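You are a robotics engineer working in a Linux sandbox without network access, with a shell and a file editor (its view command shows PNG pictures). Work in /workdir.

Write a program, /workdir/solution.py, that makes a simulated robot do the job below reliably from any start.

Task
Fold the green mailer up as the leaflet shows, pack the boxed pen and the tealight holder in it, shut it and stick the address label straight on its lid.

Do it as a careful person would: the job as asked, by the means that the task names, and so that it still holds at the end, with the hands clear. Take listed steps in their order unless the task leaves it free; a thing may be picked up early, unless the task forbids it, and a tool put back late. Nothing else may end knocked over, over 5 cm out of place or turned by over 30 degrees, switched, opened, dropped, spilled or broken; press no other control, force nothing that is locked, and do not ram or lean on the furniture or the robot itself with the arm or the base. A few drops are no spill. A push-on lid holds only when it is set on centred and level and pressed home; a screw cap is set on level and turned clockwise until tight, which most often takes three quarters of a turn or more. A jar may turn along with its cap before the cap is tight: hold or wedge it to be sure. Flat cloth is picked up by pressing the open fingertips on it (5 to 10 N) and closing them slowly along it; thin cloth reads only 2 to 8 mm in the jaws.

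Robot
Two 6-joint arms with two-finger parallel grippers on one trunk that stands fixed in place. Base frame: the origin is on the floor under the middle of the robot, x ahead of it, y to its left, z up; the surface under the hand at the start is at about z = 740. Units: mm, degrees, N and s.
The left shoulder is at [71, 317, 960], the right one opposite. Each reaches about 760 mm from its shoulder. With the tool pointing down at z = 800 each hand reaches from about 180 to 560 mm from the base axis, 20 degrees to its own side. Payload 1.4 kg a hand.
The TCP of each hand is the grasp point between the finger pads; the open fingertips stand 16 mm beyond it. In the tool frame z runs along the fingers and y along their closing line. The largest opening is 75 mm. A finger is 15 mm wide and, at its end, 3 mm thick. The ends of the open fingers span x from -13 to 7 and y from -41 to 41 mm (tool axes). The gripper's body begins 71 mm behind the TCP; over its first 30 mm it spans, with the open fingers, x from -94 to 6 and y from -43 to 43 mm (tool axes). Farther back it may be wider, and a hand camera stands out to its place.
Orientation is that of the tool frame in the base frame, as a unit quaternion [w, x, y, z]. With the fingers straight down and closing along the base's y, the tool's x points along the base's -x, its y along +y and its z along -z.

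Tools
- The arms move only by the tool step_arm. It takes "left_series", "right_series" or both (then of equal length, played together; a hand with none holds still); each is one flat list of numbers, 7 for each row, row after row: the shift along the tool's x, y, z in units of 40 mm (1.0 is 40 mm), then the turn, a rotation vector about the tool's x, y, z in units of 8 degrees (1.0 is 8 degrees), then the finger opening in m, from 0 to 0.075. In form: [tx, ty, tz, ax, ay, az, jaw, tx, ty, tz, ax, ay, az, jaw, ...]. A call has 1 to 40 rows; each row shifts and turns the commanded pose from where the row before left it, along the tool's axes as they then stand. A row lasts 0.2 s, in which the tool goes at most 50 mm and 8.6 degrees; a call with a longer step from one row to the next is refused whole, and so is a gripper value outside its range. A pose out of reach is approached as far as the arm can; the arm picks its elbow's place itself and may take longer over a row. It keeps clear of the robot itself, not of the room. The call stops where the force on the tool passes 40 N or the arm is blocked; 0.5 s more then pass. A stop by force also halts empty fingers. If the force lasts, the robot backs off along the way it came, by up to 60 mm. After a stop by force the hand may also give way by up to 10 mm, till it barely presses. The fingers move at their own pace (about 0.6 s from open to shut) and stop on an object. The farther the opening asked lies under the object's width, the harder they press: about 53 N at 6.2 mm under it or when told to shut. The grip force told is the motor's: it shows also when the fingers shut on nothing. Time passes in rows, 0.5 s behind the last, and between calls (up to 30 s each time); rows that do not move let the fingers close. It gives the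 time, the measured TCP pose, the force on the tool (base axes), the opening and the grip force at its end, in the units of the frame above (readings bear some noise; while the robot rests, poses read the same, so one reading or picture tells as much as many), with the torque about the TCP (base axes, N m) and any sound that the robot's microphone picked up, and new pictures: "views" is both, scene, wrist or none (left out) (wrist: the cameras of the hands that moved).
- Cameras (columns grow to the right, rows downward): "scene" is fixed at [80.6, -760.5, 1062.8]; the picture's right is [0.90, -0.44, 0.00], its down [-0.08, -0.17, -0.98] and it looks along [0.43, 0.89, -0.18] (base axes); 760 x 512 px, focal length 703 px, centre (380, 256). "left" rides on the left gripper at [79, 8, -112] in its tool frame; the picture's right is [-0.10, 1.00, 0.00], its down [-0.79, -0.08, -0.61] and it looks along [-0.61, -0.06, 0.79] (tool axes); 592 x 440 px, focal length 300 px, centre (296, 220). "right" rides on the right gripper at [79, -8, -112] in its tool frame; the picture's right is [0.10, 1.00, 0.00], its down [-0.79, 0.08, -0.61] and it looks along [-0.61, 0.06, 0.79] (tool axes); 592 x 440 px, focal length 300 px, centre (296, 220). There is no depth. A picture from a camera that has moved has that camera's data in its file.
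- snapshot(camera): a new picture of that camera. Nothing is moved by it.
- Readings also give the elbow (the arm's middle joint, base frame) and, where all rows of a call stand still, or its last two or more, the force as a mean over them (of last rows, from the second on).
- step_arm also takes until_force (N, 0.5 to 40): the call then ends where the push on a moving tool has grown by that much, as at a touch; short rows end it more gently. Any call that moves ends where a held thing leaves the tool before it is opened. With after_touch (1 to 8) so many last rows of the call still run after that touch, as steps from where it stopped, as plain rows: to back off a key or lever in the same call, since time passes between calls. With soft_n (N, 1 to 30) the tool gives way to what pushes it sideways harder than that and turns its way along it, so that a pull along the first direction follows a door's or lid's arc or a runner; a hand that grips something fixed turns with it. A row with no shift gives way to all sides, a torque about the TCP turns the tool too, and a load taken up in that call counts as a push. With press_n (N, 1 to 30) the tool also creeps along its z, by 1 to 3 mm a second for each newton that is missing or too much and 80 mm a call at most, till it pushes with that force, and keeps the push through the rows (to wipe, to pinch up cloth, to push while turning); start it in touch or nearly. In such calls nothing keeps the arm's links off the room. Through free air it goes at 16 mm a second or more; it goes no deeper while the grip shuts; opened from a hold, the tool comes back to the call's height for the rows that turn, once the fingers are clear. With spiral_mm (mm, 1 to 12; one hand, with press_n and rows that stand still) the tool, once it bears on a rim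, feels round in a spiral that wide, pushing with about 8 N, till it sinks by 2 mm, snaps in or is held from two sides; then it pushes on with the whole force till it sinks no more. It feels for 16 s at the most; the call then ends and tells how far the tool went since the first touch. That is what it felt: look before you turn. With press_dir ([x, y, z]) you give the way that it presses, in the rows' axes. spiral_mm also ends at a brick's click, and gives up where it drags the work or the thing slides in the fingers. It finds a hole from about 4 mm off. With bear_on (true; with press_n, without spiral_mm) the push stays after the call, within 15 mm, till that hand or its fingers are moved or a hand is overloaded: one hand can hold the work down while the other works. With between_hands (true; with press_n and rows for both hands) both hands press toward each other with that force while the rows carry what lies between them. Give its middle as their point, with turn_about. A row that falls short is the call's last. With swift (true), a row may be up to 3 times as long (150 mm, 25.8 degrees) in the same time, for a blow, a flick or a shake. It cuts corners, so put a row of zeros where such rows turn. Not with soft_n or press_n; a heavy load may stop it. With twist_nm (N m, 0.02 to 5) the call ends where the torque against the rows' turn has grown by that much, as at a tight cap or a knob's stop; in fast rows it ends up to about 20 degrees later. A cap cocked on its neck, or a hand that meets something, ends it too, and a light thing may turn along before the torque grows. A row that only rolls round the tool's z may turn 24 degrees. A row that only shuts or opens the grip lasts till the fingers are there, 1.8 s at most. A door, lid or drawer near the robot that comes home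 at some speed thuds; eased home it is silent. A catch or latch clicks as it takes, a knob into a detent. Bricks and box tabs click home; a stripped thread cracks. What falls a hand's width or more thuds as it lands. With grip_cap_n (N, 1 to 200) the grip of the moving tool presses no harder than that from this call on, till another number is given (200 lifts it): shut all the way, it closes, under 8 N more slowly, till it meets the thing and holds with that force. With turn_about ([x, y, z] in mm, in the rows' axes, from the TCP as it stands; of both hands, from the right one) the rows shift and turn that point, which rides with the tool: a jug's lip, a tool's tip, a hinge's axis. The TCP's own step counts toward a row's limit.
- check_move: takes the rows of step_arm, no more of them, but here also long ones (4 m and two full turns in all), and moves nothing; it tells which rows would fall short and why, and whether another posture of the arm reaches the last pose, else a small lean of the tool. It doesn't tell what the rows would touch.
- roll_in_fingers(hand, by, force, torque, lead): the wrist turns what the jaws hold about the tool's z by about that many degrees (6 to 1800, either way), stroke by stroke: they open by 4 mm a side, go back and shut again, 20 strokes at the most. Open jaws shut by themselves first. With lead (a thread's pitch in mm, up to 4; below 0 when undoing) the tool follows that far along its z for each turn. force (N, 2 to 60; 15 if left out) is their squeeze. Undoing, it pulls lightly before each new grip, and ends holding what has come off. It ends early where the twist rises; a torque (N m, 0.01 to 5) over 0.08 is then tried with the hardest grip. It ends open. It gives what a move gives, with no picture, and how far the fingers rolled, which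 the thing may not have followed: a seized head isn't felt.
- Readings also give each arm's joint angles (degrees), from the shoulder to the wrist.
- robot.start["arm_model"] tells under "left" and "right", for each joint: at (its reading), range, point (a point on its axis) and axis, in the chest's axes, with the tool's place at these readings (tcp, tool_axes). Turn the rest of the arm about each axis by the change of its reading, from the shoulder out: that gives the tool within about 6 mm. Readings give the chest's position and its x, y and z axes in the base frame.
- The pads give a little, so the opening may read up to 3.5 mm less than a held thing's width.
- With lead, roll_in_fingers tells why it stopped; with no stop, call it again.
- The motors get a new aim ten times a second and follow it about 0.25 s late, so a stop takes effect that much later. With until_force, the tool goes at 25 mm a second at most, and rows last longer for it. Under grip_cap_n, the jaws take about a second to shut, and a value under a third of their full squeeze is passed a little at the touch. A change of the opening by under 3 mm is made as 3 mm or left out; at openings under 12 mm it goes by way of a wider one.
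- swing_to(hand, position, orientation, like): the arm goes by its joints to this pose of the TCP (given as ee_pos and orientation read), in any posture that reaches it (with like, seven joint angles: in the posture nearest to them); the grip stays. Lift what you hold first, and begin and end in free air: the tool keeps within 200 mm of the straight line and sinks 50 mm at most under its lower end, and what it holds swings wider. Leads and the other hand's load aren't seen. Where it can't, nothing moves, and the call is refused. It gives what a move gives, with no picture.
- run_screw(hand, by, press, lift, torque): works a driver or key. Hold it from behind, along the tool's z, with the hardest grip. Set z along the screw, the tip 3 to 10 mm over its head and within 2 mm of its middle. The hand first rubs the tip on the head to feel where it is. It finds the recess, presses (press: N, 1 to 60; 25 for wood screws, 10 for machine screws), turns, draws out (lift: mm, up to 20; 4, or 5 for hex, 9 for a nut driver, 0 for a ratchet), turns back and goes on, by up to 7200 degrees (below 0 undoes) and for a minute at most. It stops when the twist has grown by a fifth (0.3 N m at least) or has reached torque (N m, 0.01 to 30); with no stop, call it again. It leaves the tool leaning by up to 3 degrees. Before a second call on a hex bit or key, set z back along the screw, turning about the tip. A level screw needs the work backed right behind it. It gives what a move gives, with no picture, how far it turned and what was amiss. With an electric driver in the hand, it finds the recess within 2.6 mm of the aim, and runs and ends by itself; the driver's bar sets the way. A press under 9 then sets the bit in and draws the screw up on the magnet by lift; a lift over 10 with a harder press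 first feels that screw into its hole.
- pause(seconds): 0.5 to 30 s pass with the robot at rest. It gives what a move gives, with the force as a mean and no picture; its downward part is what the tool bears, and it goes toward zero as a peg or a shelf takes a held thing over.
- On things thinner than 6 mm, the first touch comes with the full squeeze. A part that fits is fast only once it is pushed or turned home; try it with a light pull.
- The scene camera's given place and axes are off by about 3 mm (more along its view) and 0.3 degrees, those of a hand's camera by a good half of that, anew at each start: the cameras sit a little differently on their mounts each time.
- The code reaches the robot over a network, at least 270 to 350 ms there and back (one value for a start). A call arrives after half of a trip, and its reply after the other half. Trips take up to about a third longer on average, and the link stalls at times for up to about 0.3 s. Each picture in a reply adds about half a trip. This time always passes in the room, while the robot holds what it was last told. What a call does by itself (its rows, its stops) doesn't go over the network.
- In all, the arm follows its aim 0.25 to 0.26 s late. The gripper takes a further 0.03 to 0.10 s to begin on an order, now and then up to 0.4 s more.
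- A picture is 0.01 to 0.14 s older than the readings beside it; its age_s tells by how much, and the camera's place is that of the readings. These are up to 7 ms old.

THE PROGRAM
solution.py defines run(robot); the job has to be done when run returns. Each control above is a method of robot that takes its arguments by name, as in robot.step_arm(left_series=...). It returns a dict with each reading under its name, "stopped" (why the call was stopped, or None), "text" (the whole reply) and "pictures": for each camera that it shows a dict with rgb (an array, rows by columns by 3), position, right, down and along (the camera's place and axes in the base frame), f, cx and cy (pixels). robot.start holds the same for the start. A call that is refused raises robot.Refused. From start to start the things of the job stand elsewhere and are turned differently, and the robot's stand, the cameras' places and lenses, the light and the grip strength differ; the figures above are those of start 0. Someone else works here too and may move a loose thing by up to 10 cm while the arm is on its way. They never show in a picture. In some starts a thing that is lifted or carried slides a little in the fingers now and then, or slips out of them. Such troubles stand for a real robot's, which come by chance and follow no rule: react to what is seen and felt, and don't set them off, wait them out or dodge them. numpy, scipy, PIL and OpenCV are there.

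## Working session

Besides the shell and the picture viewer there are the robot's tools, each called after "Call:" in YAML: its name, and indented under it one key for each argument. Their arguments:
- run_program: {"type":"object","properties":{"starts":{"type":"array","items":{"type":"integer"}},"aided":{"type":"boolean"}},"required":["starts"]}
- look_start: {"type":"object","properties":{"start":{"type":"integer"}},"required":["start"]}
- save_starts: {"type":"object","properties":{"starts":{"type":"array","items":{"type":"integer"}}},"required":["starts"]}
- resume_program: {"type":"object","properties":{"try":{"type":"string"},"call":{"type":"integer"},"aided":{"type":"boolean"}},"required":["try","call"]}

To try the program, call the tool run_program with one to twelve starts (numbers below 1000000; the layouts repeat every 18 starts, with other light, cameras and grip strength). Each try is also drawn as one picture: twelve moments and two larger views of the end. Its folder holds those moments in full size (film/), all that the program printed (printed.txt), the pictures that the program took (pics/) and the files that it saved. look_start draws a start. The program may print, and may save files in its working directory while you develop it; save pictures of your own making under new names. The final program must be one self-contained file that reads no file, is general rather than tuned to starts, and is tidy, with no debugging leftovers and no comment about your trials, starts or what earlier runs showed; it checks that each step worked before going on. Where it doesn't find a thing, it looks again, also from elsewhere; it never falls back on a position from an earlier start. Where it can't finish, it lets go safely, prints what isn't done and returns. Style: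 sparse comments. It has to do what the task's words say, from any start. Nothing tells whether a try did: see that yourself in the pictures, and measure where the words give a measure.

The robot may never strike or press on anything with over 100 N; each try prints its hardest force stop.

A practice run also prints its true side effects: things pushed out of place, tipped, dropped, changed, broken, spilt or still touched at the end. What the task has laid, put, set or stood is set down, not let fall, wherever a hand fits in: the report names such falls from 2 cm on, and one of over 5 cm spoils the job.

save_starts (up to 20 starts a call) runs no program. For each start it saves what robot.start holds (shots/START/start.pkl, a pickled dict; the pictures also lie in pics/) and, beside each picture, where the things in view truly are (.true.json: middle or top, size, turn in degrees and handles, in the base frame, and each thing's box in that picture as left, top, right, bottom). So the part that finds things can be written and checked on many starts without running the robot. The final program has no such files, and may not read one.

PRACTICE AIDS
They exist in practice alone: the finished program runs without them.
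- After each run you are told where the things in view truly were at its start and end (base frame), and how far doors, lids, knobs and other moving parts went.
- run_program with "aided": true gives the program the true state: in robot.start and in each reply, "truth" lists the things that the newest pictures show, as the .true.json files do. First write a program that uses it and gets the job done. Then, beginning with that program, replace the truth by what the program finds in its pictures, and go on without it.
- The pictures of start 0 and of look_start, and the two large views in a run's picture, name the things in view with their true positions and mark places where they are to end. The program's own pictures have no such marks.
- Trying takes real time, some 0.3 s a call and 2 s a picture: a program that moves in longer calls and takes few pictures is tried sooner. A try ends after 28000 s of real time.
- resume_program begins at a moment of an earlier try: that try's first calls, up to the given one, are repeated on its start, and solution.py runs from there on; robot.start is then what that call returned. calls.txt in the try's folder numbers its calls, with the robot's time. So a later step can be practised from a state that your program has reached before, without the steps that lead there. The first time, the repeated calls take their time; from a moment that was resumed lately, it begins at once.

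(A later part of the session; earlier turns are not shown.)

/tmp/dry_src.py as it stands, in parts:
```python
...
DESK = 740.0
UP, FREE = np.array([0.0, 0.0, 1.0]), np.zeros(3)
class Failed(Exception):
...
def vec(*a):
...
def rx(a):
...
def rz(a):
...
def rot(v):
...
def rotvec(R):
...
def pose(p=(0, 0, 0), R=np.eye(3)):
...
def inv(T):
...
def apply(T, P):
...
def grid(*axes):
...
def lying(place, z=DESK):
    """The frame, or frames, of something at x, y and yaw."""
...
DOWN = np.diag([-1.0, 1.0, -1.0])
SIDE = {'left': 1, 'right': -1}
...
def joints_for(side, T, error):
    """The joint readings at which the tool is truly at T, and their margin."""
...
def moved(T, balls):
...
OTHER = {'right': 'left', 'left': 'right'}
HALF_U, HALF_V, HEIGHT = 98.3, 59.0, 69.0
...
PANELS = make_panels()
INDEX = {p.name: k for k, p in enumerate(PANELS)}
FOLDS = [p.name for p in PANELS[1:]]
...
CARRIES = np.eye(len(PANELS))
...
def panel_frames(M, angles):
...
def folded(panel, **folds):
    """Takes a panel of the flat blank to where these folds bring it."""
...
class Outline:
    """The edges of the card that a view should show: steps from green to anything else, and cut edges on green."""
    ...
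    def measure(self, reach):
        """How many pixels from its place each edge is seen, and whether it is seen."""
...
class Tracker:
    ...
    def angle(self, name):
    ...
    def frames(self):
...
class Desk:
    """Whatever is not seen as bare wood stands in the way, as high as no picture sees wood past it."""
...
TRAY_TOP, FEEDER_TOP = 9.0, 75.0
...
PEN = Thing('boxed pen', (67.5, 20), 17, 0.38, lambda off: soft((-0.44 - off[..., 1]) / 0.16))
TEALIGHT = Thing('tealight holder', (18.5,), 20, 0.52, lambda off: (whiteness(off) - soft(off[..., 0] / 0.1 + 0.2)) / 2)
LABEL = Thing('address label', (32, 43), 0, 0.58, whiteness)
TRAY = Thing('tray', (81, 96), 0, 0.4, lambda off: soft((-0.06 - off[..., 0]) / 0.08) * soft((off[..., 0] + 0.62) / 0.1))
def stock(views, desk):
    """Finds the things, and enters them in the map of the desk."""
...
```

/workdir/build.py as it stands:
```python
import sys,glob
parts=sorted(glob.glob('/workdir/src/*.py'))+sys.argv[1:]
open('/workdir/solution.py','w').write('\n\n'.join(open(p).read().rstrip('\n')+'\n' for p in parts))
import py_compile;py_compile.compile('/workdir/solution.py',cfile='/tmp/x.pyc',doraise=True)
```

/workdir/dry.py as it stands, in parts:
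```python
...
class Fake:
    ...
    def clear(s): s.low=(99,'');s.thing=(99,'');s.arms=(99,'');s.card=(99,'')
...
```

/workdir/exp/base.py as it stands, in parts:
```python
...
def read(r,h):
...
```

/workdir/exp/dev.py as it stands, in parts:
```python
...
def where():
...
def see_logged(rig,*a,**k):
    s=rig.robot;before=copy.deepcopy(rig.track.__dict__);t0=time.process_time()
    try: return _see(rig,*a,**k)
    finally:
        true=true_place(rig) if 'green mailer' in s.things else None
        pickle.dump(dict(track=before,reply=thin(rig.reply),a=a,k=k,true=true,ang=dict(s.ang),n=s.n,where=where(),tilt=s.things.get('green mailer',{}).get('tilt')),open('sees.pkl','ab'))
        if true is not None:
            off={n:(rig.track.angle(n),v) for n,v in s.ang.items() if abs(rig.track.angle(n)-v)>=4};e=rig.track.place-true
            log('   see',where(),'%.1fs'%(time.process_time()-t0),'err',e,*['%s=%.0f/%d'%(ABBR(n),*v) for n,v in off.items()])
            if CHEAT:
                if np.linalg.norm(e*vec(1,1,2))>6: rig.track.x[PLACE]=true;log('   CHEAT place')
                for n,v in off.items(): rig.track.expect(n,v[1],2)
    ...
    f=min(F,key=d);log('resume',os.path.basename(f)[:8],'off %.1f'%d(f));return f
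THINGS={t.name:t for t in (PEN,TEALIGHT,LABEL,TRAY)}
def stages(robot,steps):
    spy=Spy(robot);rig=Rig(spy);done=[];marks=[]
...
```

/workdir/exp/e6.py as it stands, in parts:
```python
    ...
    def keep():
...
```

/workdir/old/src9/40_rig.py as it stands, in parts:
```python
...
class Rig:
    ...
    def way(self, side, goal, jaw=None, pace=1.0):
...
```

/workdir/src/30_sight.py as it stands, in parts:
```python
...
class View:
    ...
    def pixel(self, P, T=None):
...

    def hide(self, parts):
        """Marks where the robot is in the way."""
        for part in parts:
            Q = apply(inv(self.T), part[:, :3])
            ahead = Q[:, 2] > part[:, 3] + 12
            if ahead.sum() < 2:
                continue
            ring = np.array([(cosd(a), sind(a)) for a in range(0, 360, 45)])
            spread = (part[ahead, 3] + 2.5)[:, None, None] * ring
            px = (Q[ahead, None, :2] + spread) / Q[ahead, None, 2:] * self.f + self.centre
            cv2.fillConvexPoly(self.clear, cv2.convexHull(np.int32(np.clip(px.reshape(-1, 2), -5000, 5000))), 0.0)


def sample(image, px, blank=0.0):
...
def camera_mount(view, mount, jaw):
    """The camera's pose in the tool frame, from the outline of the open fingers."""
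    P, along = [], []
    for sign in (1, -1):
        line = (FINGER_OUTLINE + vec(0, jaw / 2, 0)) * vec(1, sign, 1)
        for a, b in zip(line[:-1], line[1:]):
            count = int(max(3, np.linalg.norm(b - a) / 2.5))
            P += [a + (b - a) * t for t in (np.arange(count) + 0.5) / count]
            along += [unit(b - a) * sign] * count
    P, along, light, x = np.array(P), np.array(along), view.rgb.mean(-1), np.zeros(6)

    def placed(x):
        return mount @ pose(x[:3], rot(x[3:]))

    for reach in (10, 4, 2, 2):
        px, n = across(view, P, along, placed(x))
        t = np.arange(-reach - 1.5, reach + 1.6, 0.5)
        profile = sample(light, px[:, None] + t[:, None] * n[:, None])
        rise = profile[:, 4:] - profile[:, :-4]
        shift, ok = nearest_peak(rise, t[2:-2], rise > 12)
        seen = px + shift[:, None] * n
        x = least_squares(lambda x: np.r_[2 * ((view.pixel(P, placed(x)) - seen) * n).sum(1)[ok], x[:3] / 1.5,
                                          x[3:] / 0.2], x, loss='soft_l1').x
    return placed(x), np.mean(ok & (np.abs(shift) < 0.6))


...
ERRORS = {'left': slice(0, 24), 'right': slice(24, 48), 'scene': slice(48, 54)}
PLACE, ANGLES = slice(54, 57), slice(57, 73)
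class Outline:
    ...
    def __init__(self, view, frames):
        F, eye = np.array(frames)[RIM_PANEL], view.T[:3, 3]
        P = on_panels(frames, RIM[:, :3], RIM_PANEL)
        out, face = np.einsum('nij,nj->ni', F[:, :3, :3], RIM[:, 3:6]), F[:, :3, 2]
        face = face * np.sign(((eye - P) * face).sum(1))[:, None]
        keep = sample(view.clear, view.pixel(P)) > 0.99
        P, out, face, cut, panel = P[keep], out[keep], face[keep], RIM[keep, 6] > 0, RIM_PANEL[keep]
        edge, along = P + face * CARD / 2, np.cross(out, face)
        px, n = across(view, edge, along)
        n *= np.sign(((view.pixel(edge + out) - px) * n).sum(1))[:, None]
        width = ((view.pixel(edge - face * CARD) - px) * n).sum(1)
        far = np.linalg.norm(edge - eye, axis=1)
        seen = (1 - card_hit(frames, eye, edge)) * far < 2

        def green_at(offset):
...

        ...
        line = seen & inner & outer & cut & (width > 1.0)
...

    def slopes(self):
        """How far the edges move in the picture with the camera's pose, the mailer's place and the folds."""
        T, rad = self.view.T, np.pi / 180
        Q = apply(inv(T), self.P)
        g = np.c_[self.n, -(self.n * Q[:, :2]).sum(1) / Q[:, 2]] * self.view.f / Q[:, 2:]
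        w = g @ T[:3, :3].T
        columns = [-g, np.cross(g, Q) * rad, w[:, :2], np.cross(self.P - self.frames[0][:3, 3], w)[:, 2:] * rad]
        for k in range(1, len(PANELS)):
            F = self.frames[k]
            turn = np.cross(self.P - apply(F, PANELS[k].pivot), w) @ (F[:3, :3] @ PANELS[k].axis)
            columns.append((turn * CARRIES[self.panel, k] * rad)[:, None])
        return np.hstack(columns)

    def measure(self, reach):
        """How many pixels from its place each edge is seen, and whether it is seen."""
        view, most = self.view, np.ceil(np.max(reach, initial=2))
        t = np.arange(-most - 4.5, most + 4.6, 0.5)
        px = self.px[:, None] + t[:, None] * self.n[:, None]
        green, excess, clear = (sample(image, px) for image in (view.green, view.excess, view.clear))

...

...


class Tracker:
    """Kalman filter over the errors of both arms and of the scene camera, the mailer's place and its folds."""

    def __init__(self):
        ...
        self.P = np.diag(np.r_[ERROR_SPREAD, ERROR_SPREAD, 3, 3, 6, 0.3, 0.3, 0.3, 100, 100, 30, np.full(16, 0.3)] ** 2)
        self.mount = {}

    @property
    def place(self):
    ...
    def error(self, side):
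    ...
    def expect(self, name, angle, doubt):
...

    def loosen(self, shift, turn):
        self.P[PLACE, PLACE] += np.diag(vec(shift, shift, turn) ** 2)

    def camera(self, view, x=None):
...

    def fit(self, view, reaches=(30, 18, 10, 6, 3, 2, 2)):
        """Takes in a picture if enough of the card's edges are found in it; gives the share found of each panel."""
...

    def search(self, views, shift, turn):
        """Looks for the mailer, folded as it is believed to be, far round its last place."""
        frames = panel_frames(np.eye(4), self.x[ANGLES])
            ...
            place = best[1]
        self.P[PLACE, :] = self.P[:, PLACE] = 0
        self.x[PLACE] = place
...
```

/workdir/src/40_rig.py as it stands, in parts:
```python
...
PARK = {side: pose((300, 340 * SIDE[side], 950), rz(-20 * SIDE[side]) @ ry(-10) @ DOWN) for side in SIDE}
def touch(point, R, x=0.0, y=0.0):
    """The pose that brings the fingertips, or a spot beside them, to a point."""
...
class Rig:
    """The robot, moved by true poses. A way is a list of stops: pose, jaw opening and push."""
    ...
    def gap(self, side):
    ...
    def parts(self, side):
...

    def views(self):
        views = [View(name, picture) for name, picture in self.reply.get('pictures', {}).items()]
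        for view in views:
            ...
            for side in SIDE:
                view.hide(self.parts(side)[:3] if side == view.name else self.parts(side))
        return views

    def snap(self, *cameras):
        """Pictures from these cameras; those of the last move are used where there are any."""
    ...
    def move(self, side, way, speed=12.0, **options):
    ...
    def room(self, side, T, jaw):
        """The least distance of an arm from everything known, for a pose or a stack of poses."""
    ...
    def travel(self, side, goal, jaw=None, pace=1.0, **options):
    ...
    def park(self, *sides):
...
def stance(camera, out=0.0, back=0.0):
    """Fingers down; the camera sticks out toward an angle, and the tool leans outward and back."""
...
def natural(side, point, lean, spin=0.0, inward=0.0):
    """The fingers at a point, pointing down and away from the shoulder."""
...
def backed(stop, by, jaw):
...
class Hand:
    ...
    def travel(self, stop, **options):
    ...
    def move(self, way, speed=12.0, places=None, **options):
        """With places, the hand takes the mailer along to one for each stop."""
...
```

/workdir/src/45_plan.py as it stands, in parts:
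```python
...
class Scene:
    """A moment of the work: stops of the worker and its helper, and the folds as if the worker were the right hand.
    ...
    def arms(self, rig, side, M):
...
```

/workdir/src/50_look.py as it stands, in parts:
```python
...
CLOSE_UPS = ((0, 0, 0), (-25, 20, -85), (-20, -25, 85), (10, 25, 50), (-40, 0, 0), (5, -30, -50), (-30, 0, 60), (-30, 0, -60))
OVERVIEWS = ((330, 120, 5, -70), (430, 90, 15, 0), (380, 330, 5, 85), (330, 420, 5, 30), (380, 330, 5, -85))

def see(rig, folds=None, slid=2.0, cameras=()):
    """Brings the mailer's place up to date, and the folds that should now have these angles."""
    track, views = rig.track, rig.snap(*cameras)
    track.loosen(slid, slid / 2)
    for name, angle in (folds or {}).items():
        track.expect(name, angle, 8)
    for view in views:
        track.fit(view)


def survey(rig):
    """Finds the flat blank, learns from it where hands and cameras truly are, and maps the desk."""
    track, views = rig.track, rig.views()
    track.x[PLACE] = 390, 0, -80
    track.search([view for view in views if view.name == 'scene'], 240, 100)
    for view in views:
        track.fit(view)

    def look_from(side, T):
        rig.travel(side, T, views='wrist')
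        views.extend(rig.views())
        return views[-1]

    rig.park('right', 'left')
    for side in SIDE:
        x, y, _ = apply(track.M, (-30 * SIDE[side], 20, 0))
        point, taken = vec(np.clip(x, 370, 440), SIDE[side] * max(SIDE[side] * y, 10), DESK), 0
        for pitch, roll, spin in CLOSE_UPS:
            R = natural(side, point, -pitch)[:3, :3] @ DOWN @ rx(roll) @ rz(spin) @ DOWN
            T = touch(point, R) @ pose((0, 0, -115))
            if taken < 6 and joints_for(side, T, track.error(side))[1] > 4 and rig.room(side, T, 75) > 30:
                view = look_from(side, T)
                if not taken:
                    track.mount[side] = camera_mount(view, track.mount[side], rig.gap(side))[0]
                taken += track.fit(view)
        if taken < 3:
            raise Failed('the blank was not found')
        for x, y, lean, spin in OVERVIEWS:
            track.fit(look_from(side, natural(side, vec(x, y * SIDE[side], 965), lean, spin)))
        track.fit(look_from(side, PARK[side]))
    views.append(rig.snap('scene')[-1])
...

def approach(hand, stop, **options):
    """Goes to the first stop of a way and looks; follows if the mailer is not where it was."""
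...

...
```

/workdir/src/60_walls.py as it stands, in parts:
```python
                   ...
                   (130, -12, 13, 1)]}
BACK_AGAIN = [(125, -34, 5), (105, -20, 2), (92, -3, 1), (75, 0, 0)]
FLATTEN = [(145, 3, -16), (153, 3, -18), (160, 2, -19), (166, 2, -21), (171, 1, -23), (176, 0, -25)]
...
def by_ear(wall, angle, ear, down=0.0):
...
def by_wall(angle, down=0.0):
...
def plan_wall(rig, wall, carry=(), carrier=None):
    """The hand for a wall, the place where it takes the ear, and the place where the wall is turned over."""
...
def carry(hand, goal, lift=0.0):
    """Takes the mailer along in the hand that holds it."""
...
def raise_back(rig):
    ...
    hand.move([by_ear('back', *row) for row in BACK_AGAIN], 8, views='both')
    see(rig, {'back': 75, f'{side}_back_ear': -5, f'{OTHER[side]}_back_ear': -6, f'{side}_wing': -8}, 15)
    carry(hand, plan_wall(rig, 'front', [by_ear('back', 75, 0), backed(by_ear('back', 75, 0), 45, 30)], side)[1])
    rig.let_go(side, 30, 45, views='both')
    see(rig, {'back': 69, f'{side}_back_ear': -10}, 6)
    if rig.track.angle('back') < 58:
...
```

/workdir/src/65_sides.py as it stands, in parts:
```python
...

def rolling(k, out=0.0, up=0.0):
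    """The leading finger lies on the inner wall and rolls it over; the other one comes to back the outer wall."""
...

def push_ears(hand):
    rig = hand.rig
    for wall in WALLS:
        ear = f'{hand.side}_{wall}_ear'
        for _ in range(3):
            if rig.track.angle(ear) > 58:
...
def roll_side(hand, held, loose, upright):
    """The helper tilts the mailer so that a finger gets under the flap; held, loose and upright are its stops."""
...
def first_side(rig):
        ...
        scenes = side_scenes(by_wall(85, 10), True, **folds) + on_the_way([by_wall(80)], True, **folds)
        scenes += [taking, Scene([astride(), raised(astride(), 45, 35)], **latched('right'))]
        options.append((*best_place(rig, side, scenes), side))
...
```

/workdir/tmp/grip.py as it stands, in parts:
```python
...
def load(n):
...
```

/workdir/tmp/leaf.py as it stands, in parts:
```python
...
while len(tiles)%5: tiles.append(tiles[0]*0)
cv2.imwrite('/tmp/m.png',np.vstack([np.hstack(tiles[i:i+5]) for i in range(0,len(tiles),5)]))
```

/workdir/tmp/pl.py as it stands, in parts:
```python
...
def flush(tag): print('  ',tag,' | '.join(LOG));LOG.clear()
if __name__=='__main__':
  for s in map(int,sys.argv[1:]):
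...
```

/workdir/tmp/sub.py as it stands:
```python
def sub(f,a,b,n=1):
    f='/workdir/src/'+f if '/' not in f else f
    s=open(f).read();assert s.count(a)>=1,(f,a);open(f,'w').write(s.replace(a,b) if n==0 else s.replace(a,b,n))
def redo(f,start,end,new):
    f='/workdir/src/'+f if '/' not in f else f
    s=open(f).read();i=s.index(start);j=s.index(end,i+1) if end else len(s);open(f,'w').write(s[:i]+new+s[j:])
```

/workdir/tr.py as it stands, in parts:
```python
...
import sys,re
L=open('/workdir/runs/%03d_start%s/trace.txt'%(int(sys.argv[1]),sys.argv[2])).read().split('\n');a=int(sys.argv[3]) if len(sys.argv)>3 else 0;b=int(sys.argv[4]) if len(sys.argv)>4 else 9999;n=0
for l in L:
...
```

```bash
cd /workdir && cat > sees.py <<'E'
"""sees.py [-p] run_start[:call]... : replays the logged looks offline; -p draws them to /tmp/m.png"""
import sys,pickle,os,time,glob
src='\n\n'.join(open('/workdir/src/'+f).read() for f in sorted(os.listdir('/workdir/src')) if f.endswith('.py'));open('/tmp/see_src.py','w').write(src)
exec(compile(src,'/tmp/see_src.py','exec'))
np.set_printoptions(precision=0,suppress=True,linewidth=200)
ABBR=lambda n:n if '_' not in n else ''.join(w[0] for w in n.split('_')).capitalize()
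def records(d):
    with open('/workdir/runs/%s/sees.pkl'%d,'rb') as f:
        while True:
            try: yield pickle.load(f)
            except EOFError: return
class NoRobot:
    def __init__(s,r): s.start=r
    def snapshot(s,camera): return {'pictures':{}}
def restore(e):
    r=dict(e['reply']);r['pictures']={c:{**p,'rgb':cv2.imdecode(p['rgb'],1)} for c,p in r['pictures'].items()}
    rig=Rig(NoRobot(r));rig.track.__dict__.update(copy.deepcopy(e['track']));keep=rig.views;rig.seen=[]
    def views():
        if not rig.seen: rig.seen=keep()
        return rig.seen
    rig.views=views;return rig
def draw(v,rig,e):
    im=np.uint8(np.clip(v.rgb[...,::-1]*(0.6+0.4*v.clear[...,None])*1.25,0,255)).copy();E=Outline(v,rig.track.frames());m,f=E.measure(np.full(len(E.P),2.5))
    for p,g,l in zip(E.px,f,E.line): cv2.circle(im,tuple(np.int32(p+.5)),2 if l else 1,(255,255,0) if g else (0,0,255),-1)
    cv2.putText(im,'%d %s %.2f'%(e['n'],v.name,getattr(v,'share',-1)),(5,20),0,.6,(0,255,255),2);return cv2.resize(im,(592,440)) if v.name!='scene' else im[30:470,84:676]
def check(arg,P=False,ALL=False):
    d,_,ns=arg.partition(':');r,s=d.split('_');d='%03d_start%s'%(int(r),s);ns=[int(n) for n in ns.split(',')] if ns else None;out=[];tiles=[];bad=cnt=0;t0=time.process_time()
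    for e in records(d):
        if ns and e['n'] not in ns or e['true'] is None: continue
        rig=restore(e);before=rig.track.place-e['true'];msg=''
        try: see(rig,*e['a'],**e['k'])
        except Failed as x: msg=str(x)
        err=rig.track.place-e['true'];cnt+=1
        off=['%s=%.0f/%d'%(ABBR(n),rig.track.angle(n),v) for n,v in e['ang'].items() if abs(rig.track.angle(n)-v)>=(7 if n in('front','back','lid','tuck') else 10)]
        wrong=np.linalg.norm(err*vec(1,1,2))>5 or off or msg;bad+=bool(wrong)
        if wrong or ns or ALL: out.append(' '.join(map(str,(arg.split(':')[0],e['n'],e['where'].split(':')[0],before,'->',err,*off,*['%s%.2f'%(v.name[0],getattr(v,'share',-1)) for v in rig.seen],msg))))
        if P: tiles+=[draw(v,rig,e) for v in rig.seen]
    return out,tiles,bad,cnt,time.process_time()-t0
if __name__=='__main__':
    from multiprocessing import Pool
    A=[a for a in sys.argv[1:] if a[0]!='-'];R=Pool(2).starmap(check,[(a,'-p' in sys.argv,'-a' in sys.argv) for a in A]);tiles=sum((r[1] for r in R),[])
    for r in R: print(*r[0],sep='\n',end='\n' if r[0] else '')
    print('bad %d of %d, %.2fs each'%(sum(r[2] for r in R),sum(r[3] for r in R),sum(r[4] for r in R)/max(1,sum(r[3] for r in R))))
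    if tiles:
        c=3 if len(tiles)>4 or len(tiles)==3 else 2;tiles+=[tiles[0]*0]*(-len(tiles)%c);cv2.imwrite('/tmp/m.png',np.vstack([np.hstack(tiles[i:i+c]) for i in range(0,len(tiles),c)]))
E
rm -f /tmp/m.png; python3 sees.py 76_13 76_0 76_3 75_3 75_0; python3 sees.py -p 76_13:81,91
```

```text
76_13 55 raise_back [-27.   6. -14.] -> [ 2.  3. -1.] Lw=-7/4 s0.70 l0.54 
76_13 81 raise_front [-18.   2.   4.] -> [-0. 11. -1.] s0.80 l0.57 
76_13 91 raise_front [-17.   7.   5.] -> [ 4. 22. -0.] s0.61 l0.28 r0.26 
76_13 96 first_side [-2. -1.  1.] -> [ 2. 11.  0.] s0.53 r0.38 
76_13 106 push_ears [ 2. -1. -1.] -> [ 1. -1. -0.] front=88/78 s0.26 r0.43 l0.35 
76_0 48 raise_back [-43.  -7. -21.] -> [5. 6. 3.] Rbe=12/-7 Lw=-10/5 s0.44 l0.44 
76_3 56 raise_back [-40.   0. -21.] -> [ 1. -0. -0.] Lw=-7/4 s0.68 l0.66 
75_3 60 raise_back [-6.  5. -6.] -> [ 1.  0. -0.] Lw=-0/-10 s0.75 l0.67 
bad 8 of 82, 0.20s each
76_13 81 raise_front [-18.   2.   4.] -> [-0. 11. -1.] s0.80 l0.57 
76_13 91 raise_front [-17.   7.   5.] -> [ 4. 22. -0.] s0.61 l0.28 r0.26 
bad 2 of 2, 0.23s each
```

View /tmp/m.png

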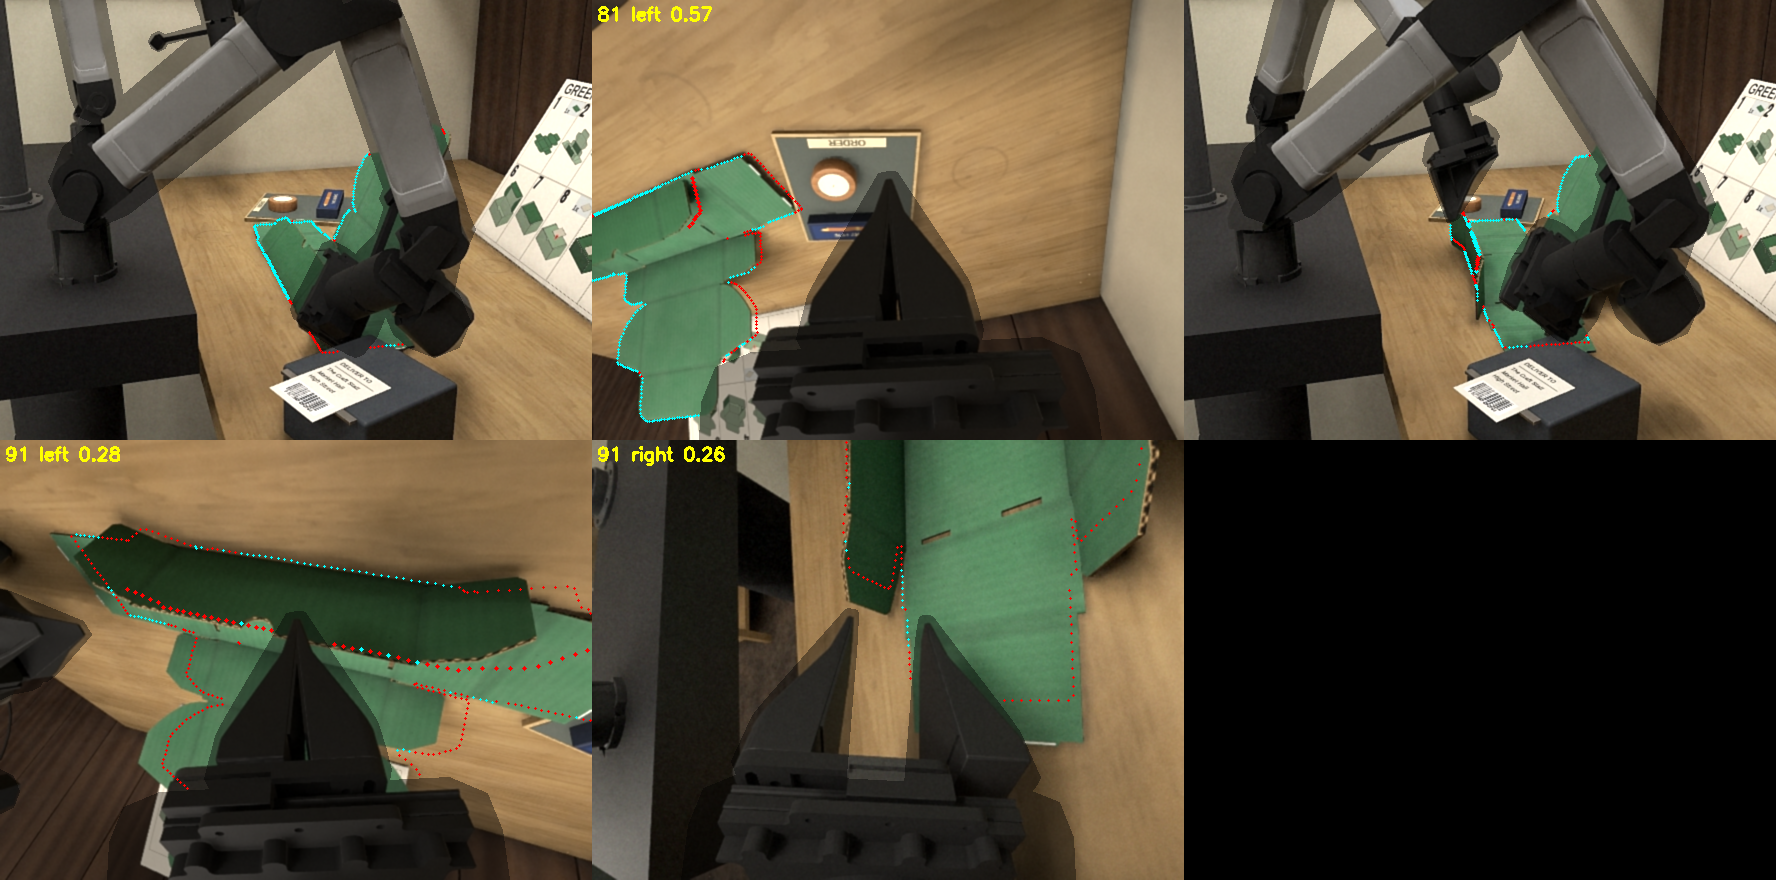

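```bash
cd /workdir && python3 - <<'E'
exec(open('tmp/sub.py').read())
f='30_sight.py'
redo(f,'    def slopes(self):','    def measure(','''    def slopes(self):
        """How far the edges move in the picture with the camera's pose; and with the mailer's place, folds and tilt."""
        T, rad = self.view.T, np.pi / 180
        Q = apply(inv(T), self.P)
        g = np.c_[self.n, -(self.n * Q[:, :2]).sum(1) / Q[:, 2]] * self.view.f / Q[:, 2:]
        w = g @ T[:3, :3].T
        turn = np.cross(self.P - self.frames[0][:3, 3], w) * rad
        folds = [np.cross(self.P - apply(F, panel.pivot), w) @ (F[:3, :3] @ panel.axis)
                 for F, panel in zip(self.frames[1:], PANELS[1:])]
        folds = np.transpose(folds) * CARRIES[self.panel, 1:] * rad
        return np.c_[-g, np.cross(g, Q) * rad], np.c_[w[:, :2], turn[:, 2], folds, w[:, 2], turn[:, :2]]

    def merit(self, found):
        return np.where(found, 1.0, np.where(self.line, -0.3, -0.7)).sum()

''')
sub(f,"        self.mount = {}\n","        self.mount, self.share, self.score, self.base = {}, 0.0, 0.0, np.eye(4)\n")
sub(f,'''    def loosen(self, shift, turn):
        self.P[PLACE, PLACE] += np.diag(vec(shift, shift, turn) ** 2)
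''','''    def loosen(self, shift, turn, folds=0.0):
        self.P[54:, 54:] += np.diag(np.r_[shift, shift, turn, np.full(16, folds)] ** 2)
''')
redo(f,'    def fit(self','    def search(','''    def linearised(self, views):
        """The poses of the cameras; how the mailer's state and they change with the filter's, and their own spread."""
        cameras, H = [self.camera(view) for view in views], np.zeros((22 + 6 * len(views), 73))
        H[:19, 54:], spread = np.eye(19), [np.full(19, 0.02), vec(0.8, 0.5, 0.5)]
        for rows, view, T in zip(H[22:].reshape(-1, 6, 73), views, cameras):
            for k in range(73)[ERRORS[view.name]]:
                D = inv(T) @ self.camera(view, self.x + 0.01 * np.eye(73)[k])
                rows[:, k] = np.r_[D[:3, 3], rotvec(D[:3, :3])] / 0.01
            spread.append(np.repeat([0.5, 0.12], 3) * (0.2 if view.name == 'scene' else 1.0))
        return cameras, H, np.concatenate(spread)

    def after(self, views):
        """The filter as it is with these pictures taken in; share and score tell how well they agree with it."""
        cameras, H, spread = self.linearised(views)
        S = H @ self.P @ H.T + np.diag(spread ** 2)
        prior, y, new = np.linalg.inv(S), np.zeros(len(S)), copy.deepcopy(self)
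        for most in (44, 28, 18, 10, 6, 3, 2, 2):
            new.base = pose((0, 0, y[19])) @ lying(self.place + y[:3])
            new.base[:3, :3] = rot((*y[20:22], 0)) @ new.base[:3, :3]
            frames, outlines, rows = panel_frames(new.base, self.x[ANGLES] + y[3:19]), [], []
            for k, (view, T, dT) in enumerate(zip(views, cameras, y[22:].reshape(-1, 6))):
                view.T = T @ pose(dT[:3], rot(dT[3:]))
                edges = Outline(view, frames)
                J = np.zeros((len(edges.P), len(y)))
                J[:, 22 + 6 * k:28 + 6 * k], J[:, :22] = edges.slopes()
                reach = np.clip(3 * np.sqrt((J @ S * J).sum(1)), 2, np.maximum(2, most * np.minimum(edges.scale / 2, 1)))
                outlines.append(edges)
                rows.append((J, *edges.measure(reach), reach, edges.scale, edges.line))
            J, miss, found, reach, scale, line = (np.concatenate(column) for column in zip(*rows))
            step, noise = np.zeros(len(y)), 0.5 + scale * np.where(line, 1.5, 1.0)
            for _ in range(4):
                weight = found / (1 + ((miss - J @ step) / (0.3 + reach / 3)) ** 2) / noise ** 2
                A = prior + (J.T * weight) @ J
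                step = np.linalg.solve(A, J.T @ (weight * miss) - prior @ y)
            y += step
        good = found & (np.abs(miss - J @ step) < 0.8 + 0.6 * scale)
        new.score = merit(good, line) - y @ prior @ y / 2
        new.share, new.cameras = (good & ~line).sum() / ((~line).sum() + 10), [view.T for view in views]
        if new.share > 0.35:
            gain = self.P @ H.T @ prior
            new.x += gain @ y
            new.P -= gain @ (S - np.linalg.inv(A)) @ gain.T
            new.P = (new.P + new.P.T) / 2
        return new

    def scan(self, views, name, angles):
        """Of these angles for a fold, the one that the pictures bear out best."""
        def score(angle):
            frames, total = panel_frames(self.base, np.where(np.array(FOLDS) == name, angle, self.x[ANGLES])), 0.0
            for view, T in zip(views, self.cameras):
                view.T = T
                edges = Outline(view, frames)
                total += merit(edges.measure(1.5 + edges.scale * (1 + 3 * CARRIES[edges.panel, INDEX[name]]))[1], edges.line)
            return total

        return max(angles, key=score)

''')
sub(f,'''    def merit(self, found):
        return np.where(found, 1.0, np.where(self.line, -0.3, -0.7)).sum()

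''','')
sub(f,'class Tracker:','''def merit(found, line):
    return np.where(found, 1.0, np.where(line, -0.3, -0.7)).sum()


class Tracker:''')
sub(f,"self.mount, self.share, self.score, self.base = {}, 0.0, 0.0, np.eye(4)","self.mount, self.cameras, self.base, self.share, self.score = {}, [], np.eye(4), 0.0, 0.0")
sub(f,"frames, outlines, rows = panel_frames(new.base, self.x[ANGLES] + y[3:19]), [], []","frames, rows = panel_frames(new.base, self.x[ANGLES] + y[3:19]), []")
sub(f,"                outlines.append(edges)\n","")
sub(f,'''    def search(self, views, shift, turn):
        """Looks for the mailer, folded as it is believed to be, far round its last place."""''','''    def searched(self, views, shift, turn):
        """The filter with the mailer, folded as it is believed to be, sought far round its last place."""''')
redo(f,"        self.P[PLACE, :] = self.P[:, PLACE] = 0",None,'''        new = copy.deepcopy(self)
        new.P[PLACE, :] = new.P[:, PLACE] = 0
        new.x[PLACE] = place
        new.loosen(12, 4)
        return new
''')
f='50_look.py'
redo(f,'def see(','    rig.park(','''def see(rig, folds=None, slid=2.0, cameras=()):
    """Brings the mailer's place up to date, and the folds that should now have these angles."""
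    views, prior, folds = rig.snap(*cameras), rig.track, folds or {}
    before = {name: prior.angle(name) for name in folds}
    prior.loosen(slid, slid / 2, 1.0)
    for name, angle in folds.items():
        prior.expect(name, angle, 8)
    best = prior.after(views)
    if best.share < 0.7:
        elsewhere = prior.searched(views, 120, 35)
        other = elsewhere.after(views)
        if other.score > best.score + 10 and other.share > 0.5:
            prior, best = elsewhere, other
    for name, angle in folds.items():
        angle = best.scan(views, name, np.arange(min(angle, before[name]) - 20, max(angle, before[name]) + 21, 6))
        if abs(angle - best.angle(name)) > 7:
            refolded = copy.deepcopy(prior)
            refolded.expect(name, angle, 5)
            other = refolded.after(views)
            if other.score > best.score + 5:
                prior, best = refolded, other
    rig.track = best
    return best.share > 0.35


def survey(rig):
    """Finds the flat blank, learns from it where hands and cameras truly are, and maps the desk."""
    views = rig.views()
    rig.track.x[PLACE] = 390, 0, -80
    rig.track = rig.track.searched([view for view in views if view.name == 'scene'], 240, 100)
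    for view in views:
        rig.track = rig.track.after([view])

    def look_from(side, T, first=False):
        rig.travel(side, T, views='wrist')
        views.extend(rig.views())
        if first:
            rig.track.mount[side] = camera_mount(views[-1], rig.track.mount[side], rig.gap(side))
        rig.track = rig.track.after(views[-1:])
        return rig.track.share > 0.4

''')
redo(f,"        x, y, _ = apply(track.M","def approach(",'''        x, y, _ = apply(rig.track.M, (-30 * SIDE[side], 20, 0))
        point, taken = vec(np.clip(x, 370, 440), SIDE[side] * max(SIDE[side] * y, 10), DESK), 0
        for pitch, roll, spin in CLOSE_UPS:
            R = natural(side, point, -pitch)[:3, :3] @ DOWN @ rx(roll) @ rz(spin) @ DOWN
            T = touch(point, R) @ pose((0, 0, -115))
            if taken < 6 and joints_for(side, T, rig.track.error(side))[1] > 4 and rig.room(side, T, 75) > 30:
                taken += look_from(side, T, not taken)
        if taken < 3:
            raise Failed('the blank was not found')
        for x, y, lean, spin in OVERVIEWS:
            look_from(side, natural(side, vec(x, y * SIDE[side], 965), lean, spin))
        look_from(side, PARK[side])
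    views.append(rig.snap('scene')[-1])
    for view in views:
        view.T = rig.track.camera(view)
    rig.desk = Desk(views, rig.track.M)
    rig.places = stock(views, rig.desk)


''')
sub('30_sight.py',"    return placed(x), np.mean(ok & (np.abs(shift) < 0.6))","    return placed(x)")
sub('40_rig.py',"""                view.hide(self.parts(side)[:3] if side == view.name else self.parts(side))
""","""                view.hide(self.parts(side)[:3] if side == view.name else self.parts(side))
            view.screened = view.clear.copy()
            view.hide(self.screens(), view.screened)
""")
sub('40_rig.py',"    def views(self):","""    def screens(self):
        \"\"\"What may stand between a camera and the card, apart from the arms.\"\"\"
        plinth = grid([100, 172], np.linspace(-520, 520, 27), [780, 872], [0])
        feeder = grid([-60, 60], [-43, 99], [0, FEEDER_TOP], [3])
        return [plinth] + [moved(lying(self.places[LABEL]), feeder) for _ in range(LABEL in self.places)]

    def views(self):""")
f='30_sight.py'
sub(f,"    def hide(self, parts):\n        \"\"\"Marks where the robot is in the way.\"\"\"","    def hide(self, parts, mask):\n        \"\"\"Marks where these are in the way.\"\"\"")
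sub(f,"cv2.fillConvexPoly(self.clear,","cv2.fillConvexPoly(mask,")
sub(f,"keep = sample(view.clear, view.pixel(P)) > 0.99","keep = sample(view.screened, view.pixel(P)) > 0.99")
sub(f,"(view.green, view.excess, view.clear))","(view.green, view.excess, view.screened))")
sub('40_rig.py',"else self.parts(side))\n","else self.parts(side), view.clear)\n")
s=open('sees.py').read()
s=s.replace("rig.track.__dict__.update(copy.deepcopy(e['track']));","rig.track.__dict__.update(copy.deepcopy(e['track']));rig.places={THINGS[k]:v for k,v in e.get('places',{}).items()};")
s=s.replace("def records(","THINGS={t.name:t for t in (PEN,TEALIGHT,LABEL,TRAY)}\ndef records(")
s=s.replace("rig=restore(e);","e.setdefault('places',pickle.load(open('/workdir/runs/%s/state1.pkl'%d,'rb'))['places']);rig=restore(e);")
s=s.replace("*['%s%.2f'%(v.name[0],getattr(v,'share',-1)) for v in rig.seen]","''.join(v.name[0] for v in rig.seen),'%.2f'%rig.track.share")
s=s.replace("if P: tiles+=[draw(v,rig,e) for v in rig.seen]","if P:\n            for v,T in zip(rig.seen,rig.track.cameras): v.T=T;tiles.append(draw(v,rig,e))").replace("E=Outline(v,rig.track.frames())","E=Outline(v,panel_frames(rig.track.base,rig.track.x[ANGLES]))").replace("getattr(v,'share',-1)","rig.track.share").replace("v.clear[...,None]","v.screened[...,None]")
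open('sees.py','w').write(s)
sub('exp/dev.py',"dict(track=before,","dict(places={k.name:v for k,v in rig.places.items()},track=before,")
E
python3 sees.py 76_13 76_0 76_3 75_3 75_0
```

```text
76_13 55 raise_back [-27.   6. -14.] -> [1. 2. 0.] Lw=-7/4 sl 0.85 
76_0 48 raise_back [-43.  -7. -21.] -> [-1.  2.  0.] Lw=-7/5 sl 0.82 
76_3 56 raise_back [-40.   0. -21.] -> [ 2. -0. -0.] Lw=-7/4 sl 0.83 
75_3 60 raise_back [-6.  5. -6.] -> [ 2.  1. -0.] Lw=-0/-10 sl 0.80 
bad 4 of 82, 0.38s each
```

```bash
cd /workdir && python3 - <<'E'
exec(open('tmp/sub.py').read())
f='60_walls.py'
sub(f,"(105, -20, 2), (92, -3, 1), (75, 0, 0)]","(105, -22, 2), (92, -16, 1), (75, -16, 0)]")
sub(f,"see(rig, {'back': 75, f'{side}_back_ear': -5, f'{OTHER[side]}_back_ear': -6, f'{side}_wing': -8}, 15)","see(rig, {'back': 74, f'{side}_back_ear': -17, f'{OTHER[side]}_back_ear': -4, f'{side}_wing': 0}, 15)")
sub(f,"    carry(hand, plan_wall(rig, 'front', [by_ear('back', 75, 0), backed(by_ear('back', 75, 0), 45, 30)], side)[1])","    held = by_ear('back', *BACK_AGAIN[-1])\n    carry(hand, plan_wall(rig, 'front', [held, backed(held, 45, 30)], side)[1])")
sub(f,"f'{side}_back_ear': -10}, 6)","f'{side}_back_ear': -13}, 6)")
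f='65_sides.py'
sub(f,"def rolling(",'''def nudge_way():
    """A closed finger pushes the front wall upright again."""
    def at(a, up=0.0, force=0.0):
        F = folded('front', front=a)
        return touch(apply(F, (70, -HALF_V - 56, -4)) + up * UP, stance(-170, 36, -16)), 0, F[:3, 2] * force

    return [at(66, 35), at(68), at(80), at(90, 0, 1.5), at(98, 0, 3), at(98, 0, 3), at(86), at(72), at(70, 35)]


def rolling(''')
sub(f,"""    push_ears(hand)
    roll_side(hand, by_wall""","""    push_ears(hand)
    hand.travel(nudge_way()[0])
    hand.move(nudge_way()[1:], 8)
    rig.track.expect('front', 87, 3)
    roll_side(hand, by_wall""")
sub(f,"        scenes += [taking, ","        scenes += [taking, Scene(nudge_way()[:5:2], [by_wall(85)], **folds),\n                   ")
E
python3 build.py exp/dev.py
```

```text
(no output)
```

Call:
run_program:
  starts: [3,0]
  aided: true

```text
start 3: the program ran to its end; ended at 305 s after 90 calls; force stops 0; side effects: ml box left inner is still touched; picture: runs/077_start3/film.png
truly, at the start (base frame, mm): green mailer middle [384.0, -3.0, 741.0], turned -75.0 degrees; boxed pen middle [456.0, 402.0, 758.0], turned -58.0 degrees; green mailer inside top [387.0, -2.0, 743.0], turned -75.0 degrees; tealight holder middle [388.0, 339.0, 759.0], turned -60.0 degrees; address label middle [360.0, -433.0, 815.0], turned -111.0 degrees; green mailer right front ear middle [326.0, -144.0, 741.0], turned to -0.0 degrees (shut 90.0, open 0.0); green mailer front wall middle [294.0, -27.0, 741.0], turned to 0.0 degrees (shut 90.0, open 0.0); green mailer right outer wall middle [418.0, -131.0, 741.0], turned to -0.0 degrees (shut 90.0, open 0.0); green mailer left inner wall middle [330.0, 198.0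, 741.0], turned to 0.0 degrees (shut 90.0, open 0.0); green mailer left wall top middle [339.0, 162.0, 741.0], turned to 0.0 degrees (shut 90.0, open 0.0); green mailer right wall top middle [428.0, -168.0, 741.0], turned to 0.0 degrees (shut 90.0, open 0.0); green mailer left outer wall middle [349.0, 126.0, 741.0], turned to -0.0 degrees (shut 90.0, open 0.0); green mailer right inner wall middle [437.0, -204.0, 741.0], turned to 0.0 degrees (shut 90.0, open 0.0); green mailer left back ear middle [441.0, 138.0, 741.0], turned to 0.0 degrees (shut 90.0, open 0.0); green mailer left front ear middle [263.0, 91.0, 741.0], turned to -0.0 degrees (shut 90.0, open 0.0); green mailer right back ear middle [504.0, -96.0, 741.0], turned to 0.0 degrees (shut 90.0, open 0.0)
truly, at the end (base frame, mm): green mailer middle [407.0, -25.0, 742.0], turned -97.0 degrees; boxed pen middle [456.0, 402.0, 758.0], turned -58.0 degrees; green mailer inside top [411.0, -25.0, 743.0], turned -97.0 degrees; tealight holder middle [388.0, 339.0, 759.0], turned -60.0 degrees; address label middle [360.0, -433.0, 815.0], turned -111.0 degrees; green mailer left back ear middle [499.0, 86.0, 768.0], turned to -6.6 degrees (shut 90.0, open 0.0); green mailer left outer wall middle [422.0, 107.0, 742.0], turned to 0.0 degrees (shut 90.0, open 0.0); green mailer left wall top middle [427.0, 145.0, 742.0], turned to 0.1 degrees (shut 90.0, open 0.0); green mailer left lid wing middle [548.0, 72.0, 847.0], turned to -9.7 degrees (shut 90.0, open 0.0); green mailer left inner wall middle [431.0, 182.0, 742.0], turned to -0.1 degrees (shut 90.0, open 0.0); green mailer back wall middle [483.0, -34.0, 771.0], turned to 58.1 degrees (shut 90.0, open 0.0); green mailer left front ear middle [354.0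, 103.0, 774.0], turned to -12.8 degrees (shut 90.0, open 0.0); green mailer lid middle [531.0, -40.0, 849.0], turned to 0.3 degrees (shut 90.0, open 0.0); green mailer front wall middle [346.0, -18.0, 776.0], turned to 86.4 degrees (shut 90.0, open 0.0); green mailer tuck flap middle [577.0, -45.0, 924.0], turned to -0.0 degrees (shut 90.0, open 0.0); label feeder middle [397.0, -448.0, 777.0], turned -111.0 degrees
truly, parts that move: green mailer right front ear turns from 90 (shut) to 0 (open) degrees: -0 at the start, -29.1 to 40.9 on the way, -7.4 at the end; green mailer front wall turns from 90 (shut) to 0 (open) degrees: 0 at the start, 0 to 149.7 on the way, 86.4 at the end; green mailer right outer wall turns from 90 (shut) to 0 (open) degrees: -0 at the start, -0 to 0.6 on the way, -0 at the end; green mailer left inner wall turns from 90 (shut) to 0 (open) degrees: 0 at the start, -0.1 to 0.1 on the way, -0.1 at the end; green mailer left wall top turns from 90 (shut) to 0 (open) degrees: 0 at the start, 0 to 0.5 on the way, 0.1 at the end; green mailer right wall top turns from 90 (shut) to 0 (open) degrees: 0 at the start, 0 to 0.4 on the way, 0.4 at the end; green mailer left outer wall turns from 90 (shut) to 0 (open) degrees: -0 at the start, -0 to 3 on the way, 0 at the end; green mailer right inner wall turns from 90 (shut) to 0 (open) degrees: 0 at the start, -0.1 to 0 on the way, -0.1 at the end
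ERROR in fold the first side wall @90 Failed('the left hand has not got the back wall') first_side:1630 check_hold:1119
calls 27 51 86

start 0: the program ran to its end; ended at 327 s after 100 calls; force stops 0; side effects: ml box left inner is still touched; picture: runs/077_start0/film.png
truly, at the start (base frame, mm): green mailer middle [391.0, 113.0, 741.0], turned -75.0 degrees; boxed pen middle [478.0, 519.0, 758.0], turned 28.0 degrees; green mailer inside top [395.0, 114.0, 743.0], turned -75.0 degrees; tealight holder middle [536.0, 447.0, 759.0], turned 26.0 degrees; address label middle [386.0, -282.0, 815.0], turned -76.0 degrees; green mailer right front ear middle [334.0, -28.0, 741.0], turned to -0.0 degrees (shut 90.0, open 0.0); green mailer front wall middle [301.0, 88.0, 741.0], turned to -0.0 degrees (shut 90.0, open 0.0); green mailer right outer wall middle [426.0, -16.0, 741.0], turned to -0.0 degrees (shut 90.0, open 0.0); green mailer right wall top middle [436.0, -52.0, 741.0], turned to 0.0 degrees (shut 90.0, open 0.0); green mailer right inner wall middle [446.0, -88.0, 741.0], turned to 0.0 degrees (shut 90.0, open 0.0); green mailer left front ear middle [270.0, 206.0, 741.0], turned to -0.0 degrees (shut 90.0, open 0.0); green mailer right back ear middle [512.0, 20.0, 741.0], turned to 0.0 degrees (shut 90.0, open 0.0); green mailer back wall middle [482.0, 137.0, 741.0], turned to -0.0 degrees (shut 90.0, open 0.0); green mailer left outer wall middle [356.0, 241.0, 741.0], turned to -0.0 degrees (shut 90.0, open 0.0); green mailer left wall top middle [346.0, 278.0, 741.0], turned to 0.0 degrees (shut 90.0, open 0.0); label feeder middle [425.0, -272.0, 777.0], turned -76.0 degrees
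truly, at the end (base frame, mm): green mailer middle [427.0, 118.0, 784.0], turned -67.0 degrees; green mailer inside top [430.0, 120.0, 783.0], turned -67.0 degrees; tealight holder middle [536.0, 447.0, 759.0], turned 26.0 degrees; address label middle [386.0, -282.0, 815.0], turned -76.0 degrees; green mailer left back ear middle [447.0, 259.0, 747.0], turned to -1.4 degrees (shut 90.0, open 0.0); green mailer left outer wall middle [374.0, 240.0, 784.0], turned to -0.7 degrees (shut 90.0, open 0.0); green mailer left wall top middle [358.0, 275.0, 784.0], turned to -2.8 degrees (shut 90.0, open 0.0); green mailer left inner wall middle [341.0, 308.0, 781.0], turned to -2.6 degrees (shut 90.0, open 0.0); green mailer left front ear middle [357.0, 219.0, 856.0], turned to -17.9 degrees (shut 90.0, open 0.0); green mailer left lid wing middle [535.0, 287.0, 760.0], turned to -7.2 degrees (shut 90.0, open 0.0); green mailer back wall middle [496.0, 148.0, 748.0], turned to 55.1 degrees (shut 90.0, open 0.0); green mailer front wall middle [411.0, 111.0, 851.0], turned to 88.6 degrees (shut 90.0, open 0.0); green mailer lid middle [579.0, 184.0, 763.0], turned to -0.3 degrees (shut 90.0, open 0.0); label feeder middle [425.0, -272.0, 777.0], turned -76.0 degrees; order board middle [500.0, 474.0, 744.0], turned 26.0 degrees; green mailer tuck flap middle [659.0, 218.0, 777.0], turned to -0.0 degrees (shut 90.0, open 0.0)
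truly, parts that move: green mailer right front ear turns from 90 (shut) to 0 (open) degrees: -0 at the start, -35.4 to 0.1 on the way, -18.3 at the end; green mailer front wall turns from 90 (shut) to 0 (open) degrees: -0 at the start, -0 to 151.4 on the way, 88.6 at the end; green mailer right outer wall turns from 90 (shut) to 0 (open) degrees: -0 at the start, -0.1 to 0.2 on the way, 0 at the end; green mailer right wall top turns from 90 (shut) to 0 (open) degrees: 0 at the start, 0 to 0.6 on the way, 0.5 at the end; green mailer right inner wall turns from 90 (shut) to 0 (open) degrees: 0 at the start, -0.3 to 0 on the way, -0.2 at the end; green mailer left front ear turns from 90 (shut) to 0 (open) degrees: -0 at the start, -35.8 to 39.7 on the way, -17.9 at the end; green mailer right back ear turns from 90 (shut) to 0 (open) degrees: 0 at the start, -1.1 to 0 on the way, -1 at the end; green mailer back wall turns from 90 (shut) to 0 (open) degrees: -0 at the start, -0 to 141.9 on the way, 55.1 at the end
ERROR in fold the first side wall @100 Failed('the left hand has not got the back wall') first_side:1630 check_hold:1119
calls 26 57 96
```

Call:
resume_program:
  try: "runs/076_start13"
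  call: 91
  aided: true

```text
start 13: the program ran to its end; ended at 310 s after 4 calls; force stops 0; side effects: ml box right inner is still touched; picture: runs/078_start13/film.png
truly, at the start (base frame, mm): green mailer middle [320.0, -145.0, 741.0], turned -64.0 degrees; boxed pen middle [499.0, 196.0, 758.0], turned -114.0 degrees; green mailer inside top [324.0, -144.0, 743.0], turned -64.0 degrees; tealight holder middle [409.0, 217.0, 759.0], turned -116.0 degrees; address label middle [266.0, -524.0, 815.0], turned -70.0 degrees; green mailer right front ear middle [290.0, -295.0, 741.0], turned to -0.0 degrees (shut 90.0, open 0.0); green mailer right outer wall middle [378.0, -265.0, 741.0], turned to -0.0 degrees (shut 90.0, open 0.0); green mailer left back ear middle [350.0, 4.0, 741.0], turned to 0.0 degrees (shut 90.0, open 0.0); green mailer front wall middle [236.0, -186.0, 741.0], turned to 0.0 degrees (shut 90.0, open 0.0); green mailer right wall top middle [395.0, -299.0, 741.0], turned to 0.0 degrees (shut 90.0, open 0.0); green mailer left inner wall middle [229.0, 42.0, 741.0], turned to 0.0 degrees (shut 90.0, open 0.0); green mailer left wall top middle [245.0, 8.0, 741.0], turned to 0.0 degrees (shut 90.0, open 0.0); green mailer left lid wing middle [438.0, 37.0, 741.0], turned to 0.0 degrees (shut 90.0, open 0.0); green mailer left outer wall middle [262.0, -26.0, 741.0], turned to -0.0 degrees (shut 90.0, open 0.0); green mailer right inner wall middle [411.0, -333.0, 741.0], turned to 0.0 degrees (shut 90.0, open 0.0); green mailer right back ear middle [456.0, -214.0, 741.0], turned to 0.0 degrees (shut 90.0, open 0.0)
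truly, at the end (base frame, mm): green mailer middle [400.0, -84.0, 796.0], turned -96.0 degrees; boxed pen middle [500.0, 202.0, 758.0], turned -116.0 degrees; green mailer inside top [403.0, -84.0, 793.0], turned -96.0 degrees; tealight holder middle [410.0, 217.0, 759.0], turned -116.0 degrees; address label middle [266.0, -524.0, 815.0], turned -70.0 degrees; green mailer right back ear middle [448.0, -211.0, 742.0], turned to -0.3 degrees (shut 90.0, open 0.0); green mailer right outer wall middle [386.0, -216.0, 794.0], turned to -0.9 degrees (shut 90.0, open 0.0); green mailer right wall top middle [381.0, -254.0, 794.0], turned to -2.4 degrees (shut 90.0, open 0.0); green mailer right inner wall middle [374.0, -290.0, 792.0], turned to -2.1 degrees (shut 90.0, open 0.0); green mailer right lid wing middle [542.0, -212.0, 742.0], turned to 0.1 degrees (shut 90.0, open 0.0); green mailer right front ear middle [384.0, -204.0, 870.0], turned to -17.9 degrees (shut 90.0, open 0.0); green mailer back wall middle [463.0, -90.0, 743.0], turned to 61.0 degrees (shut 90.0, open 0.0); green mailer front wall middle [402.0, -85.0, 864.0], turned to 88.9 degrees (shut 90.0, open 0.0); green mailer lid middle [554.0, -100.0, 743.0], turned to 0.2 degrees (shut 90.0, open 0.0); green mailer tuck flap middle [642.0, -109.0, 742.0], turned to -0.0 degrees (shut 90.0, open 0.0); green mailer left back ear middle [474.0, 31.0, 743.0], turned to -3.2 degrees (shut 90.0, open 0.0)
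truly, parts that move: green mailer right front ear turns from 90 (shut) to 0 (open) degrees: -0 at the start, -37.3 to 40.6 on the way, -17.9 at the end; green mailer right outer wall turns from 90 (shut) to 0 (open) degrees: -0 at the start, -0.9 to 1.5 on the way, -0.9 at the end; green mailer left back ear turns from 90 (shut) to 0 (open) degrees: 0 at the start, -36.8 to 42.8 on the way, -3.2 at the end; green mailer front wall turns from 90 (shut) to 0 (open) degrees: 0 at the start, 0 to 151.8 on the way, 88.9 at the end; green mailer right wall top turns from 90 (shut) to 0 (open) degrees: 0 at the start, -2.4 to 1.2 on the way, -2.4 at the end; green mailer left inner wall turns from 90 (shut) to 0 (open) degrees: 0 at the start, 0 to 0 on the way, -0 at the end; green mailer left wall top turns from 90 (shut) to 0 (open) degrees: 0 at the start, 0 to 2.6 on the way, 1.8 at the end; green mailer left lid wing turns from 90 (shut) to 0 (open) degrees: 0 at the start, 0 to 5.5 on the way, 1.3 at the end
ERROR in fold the first side wall @95 Failed('the right hand has not got the back wall') first_side:1630 check_hold:1119
calls
```

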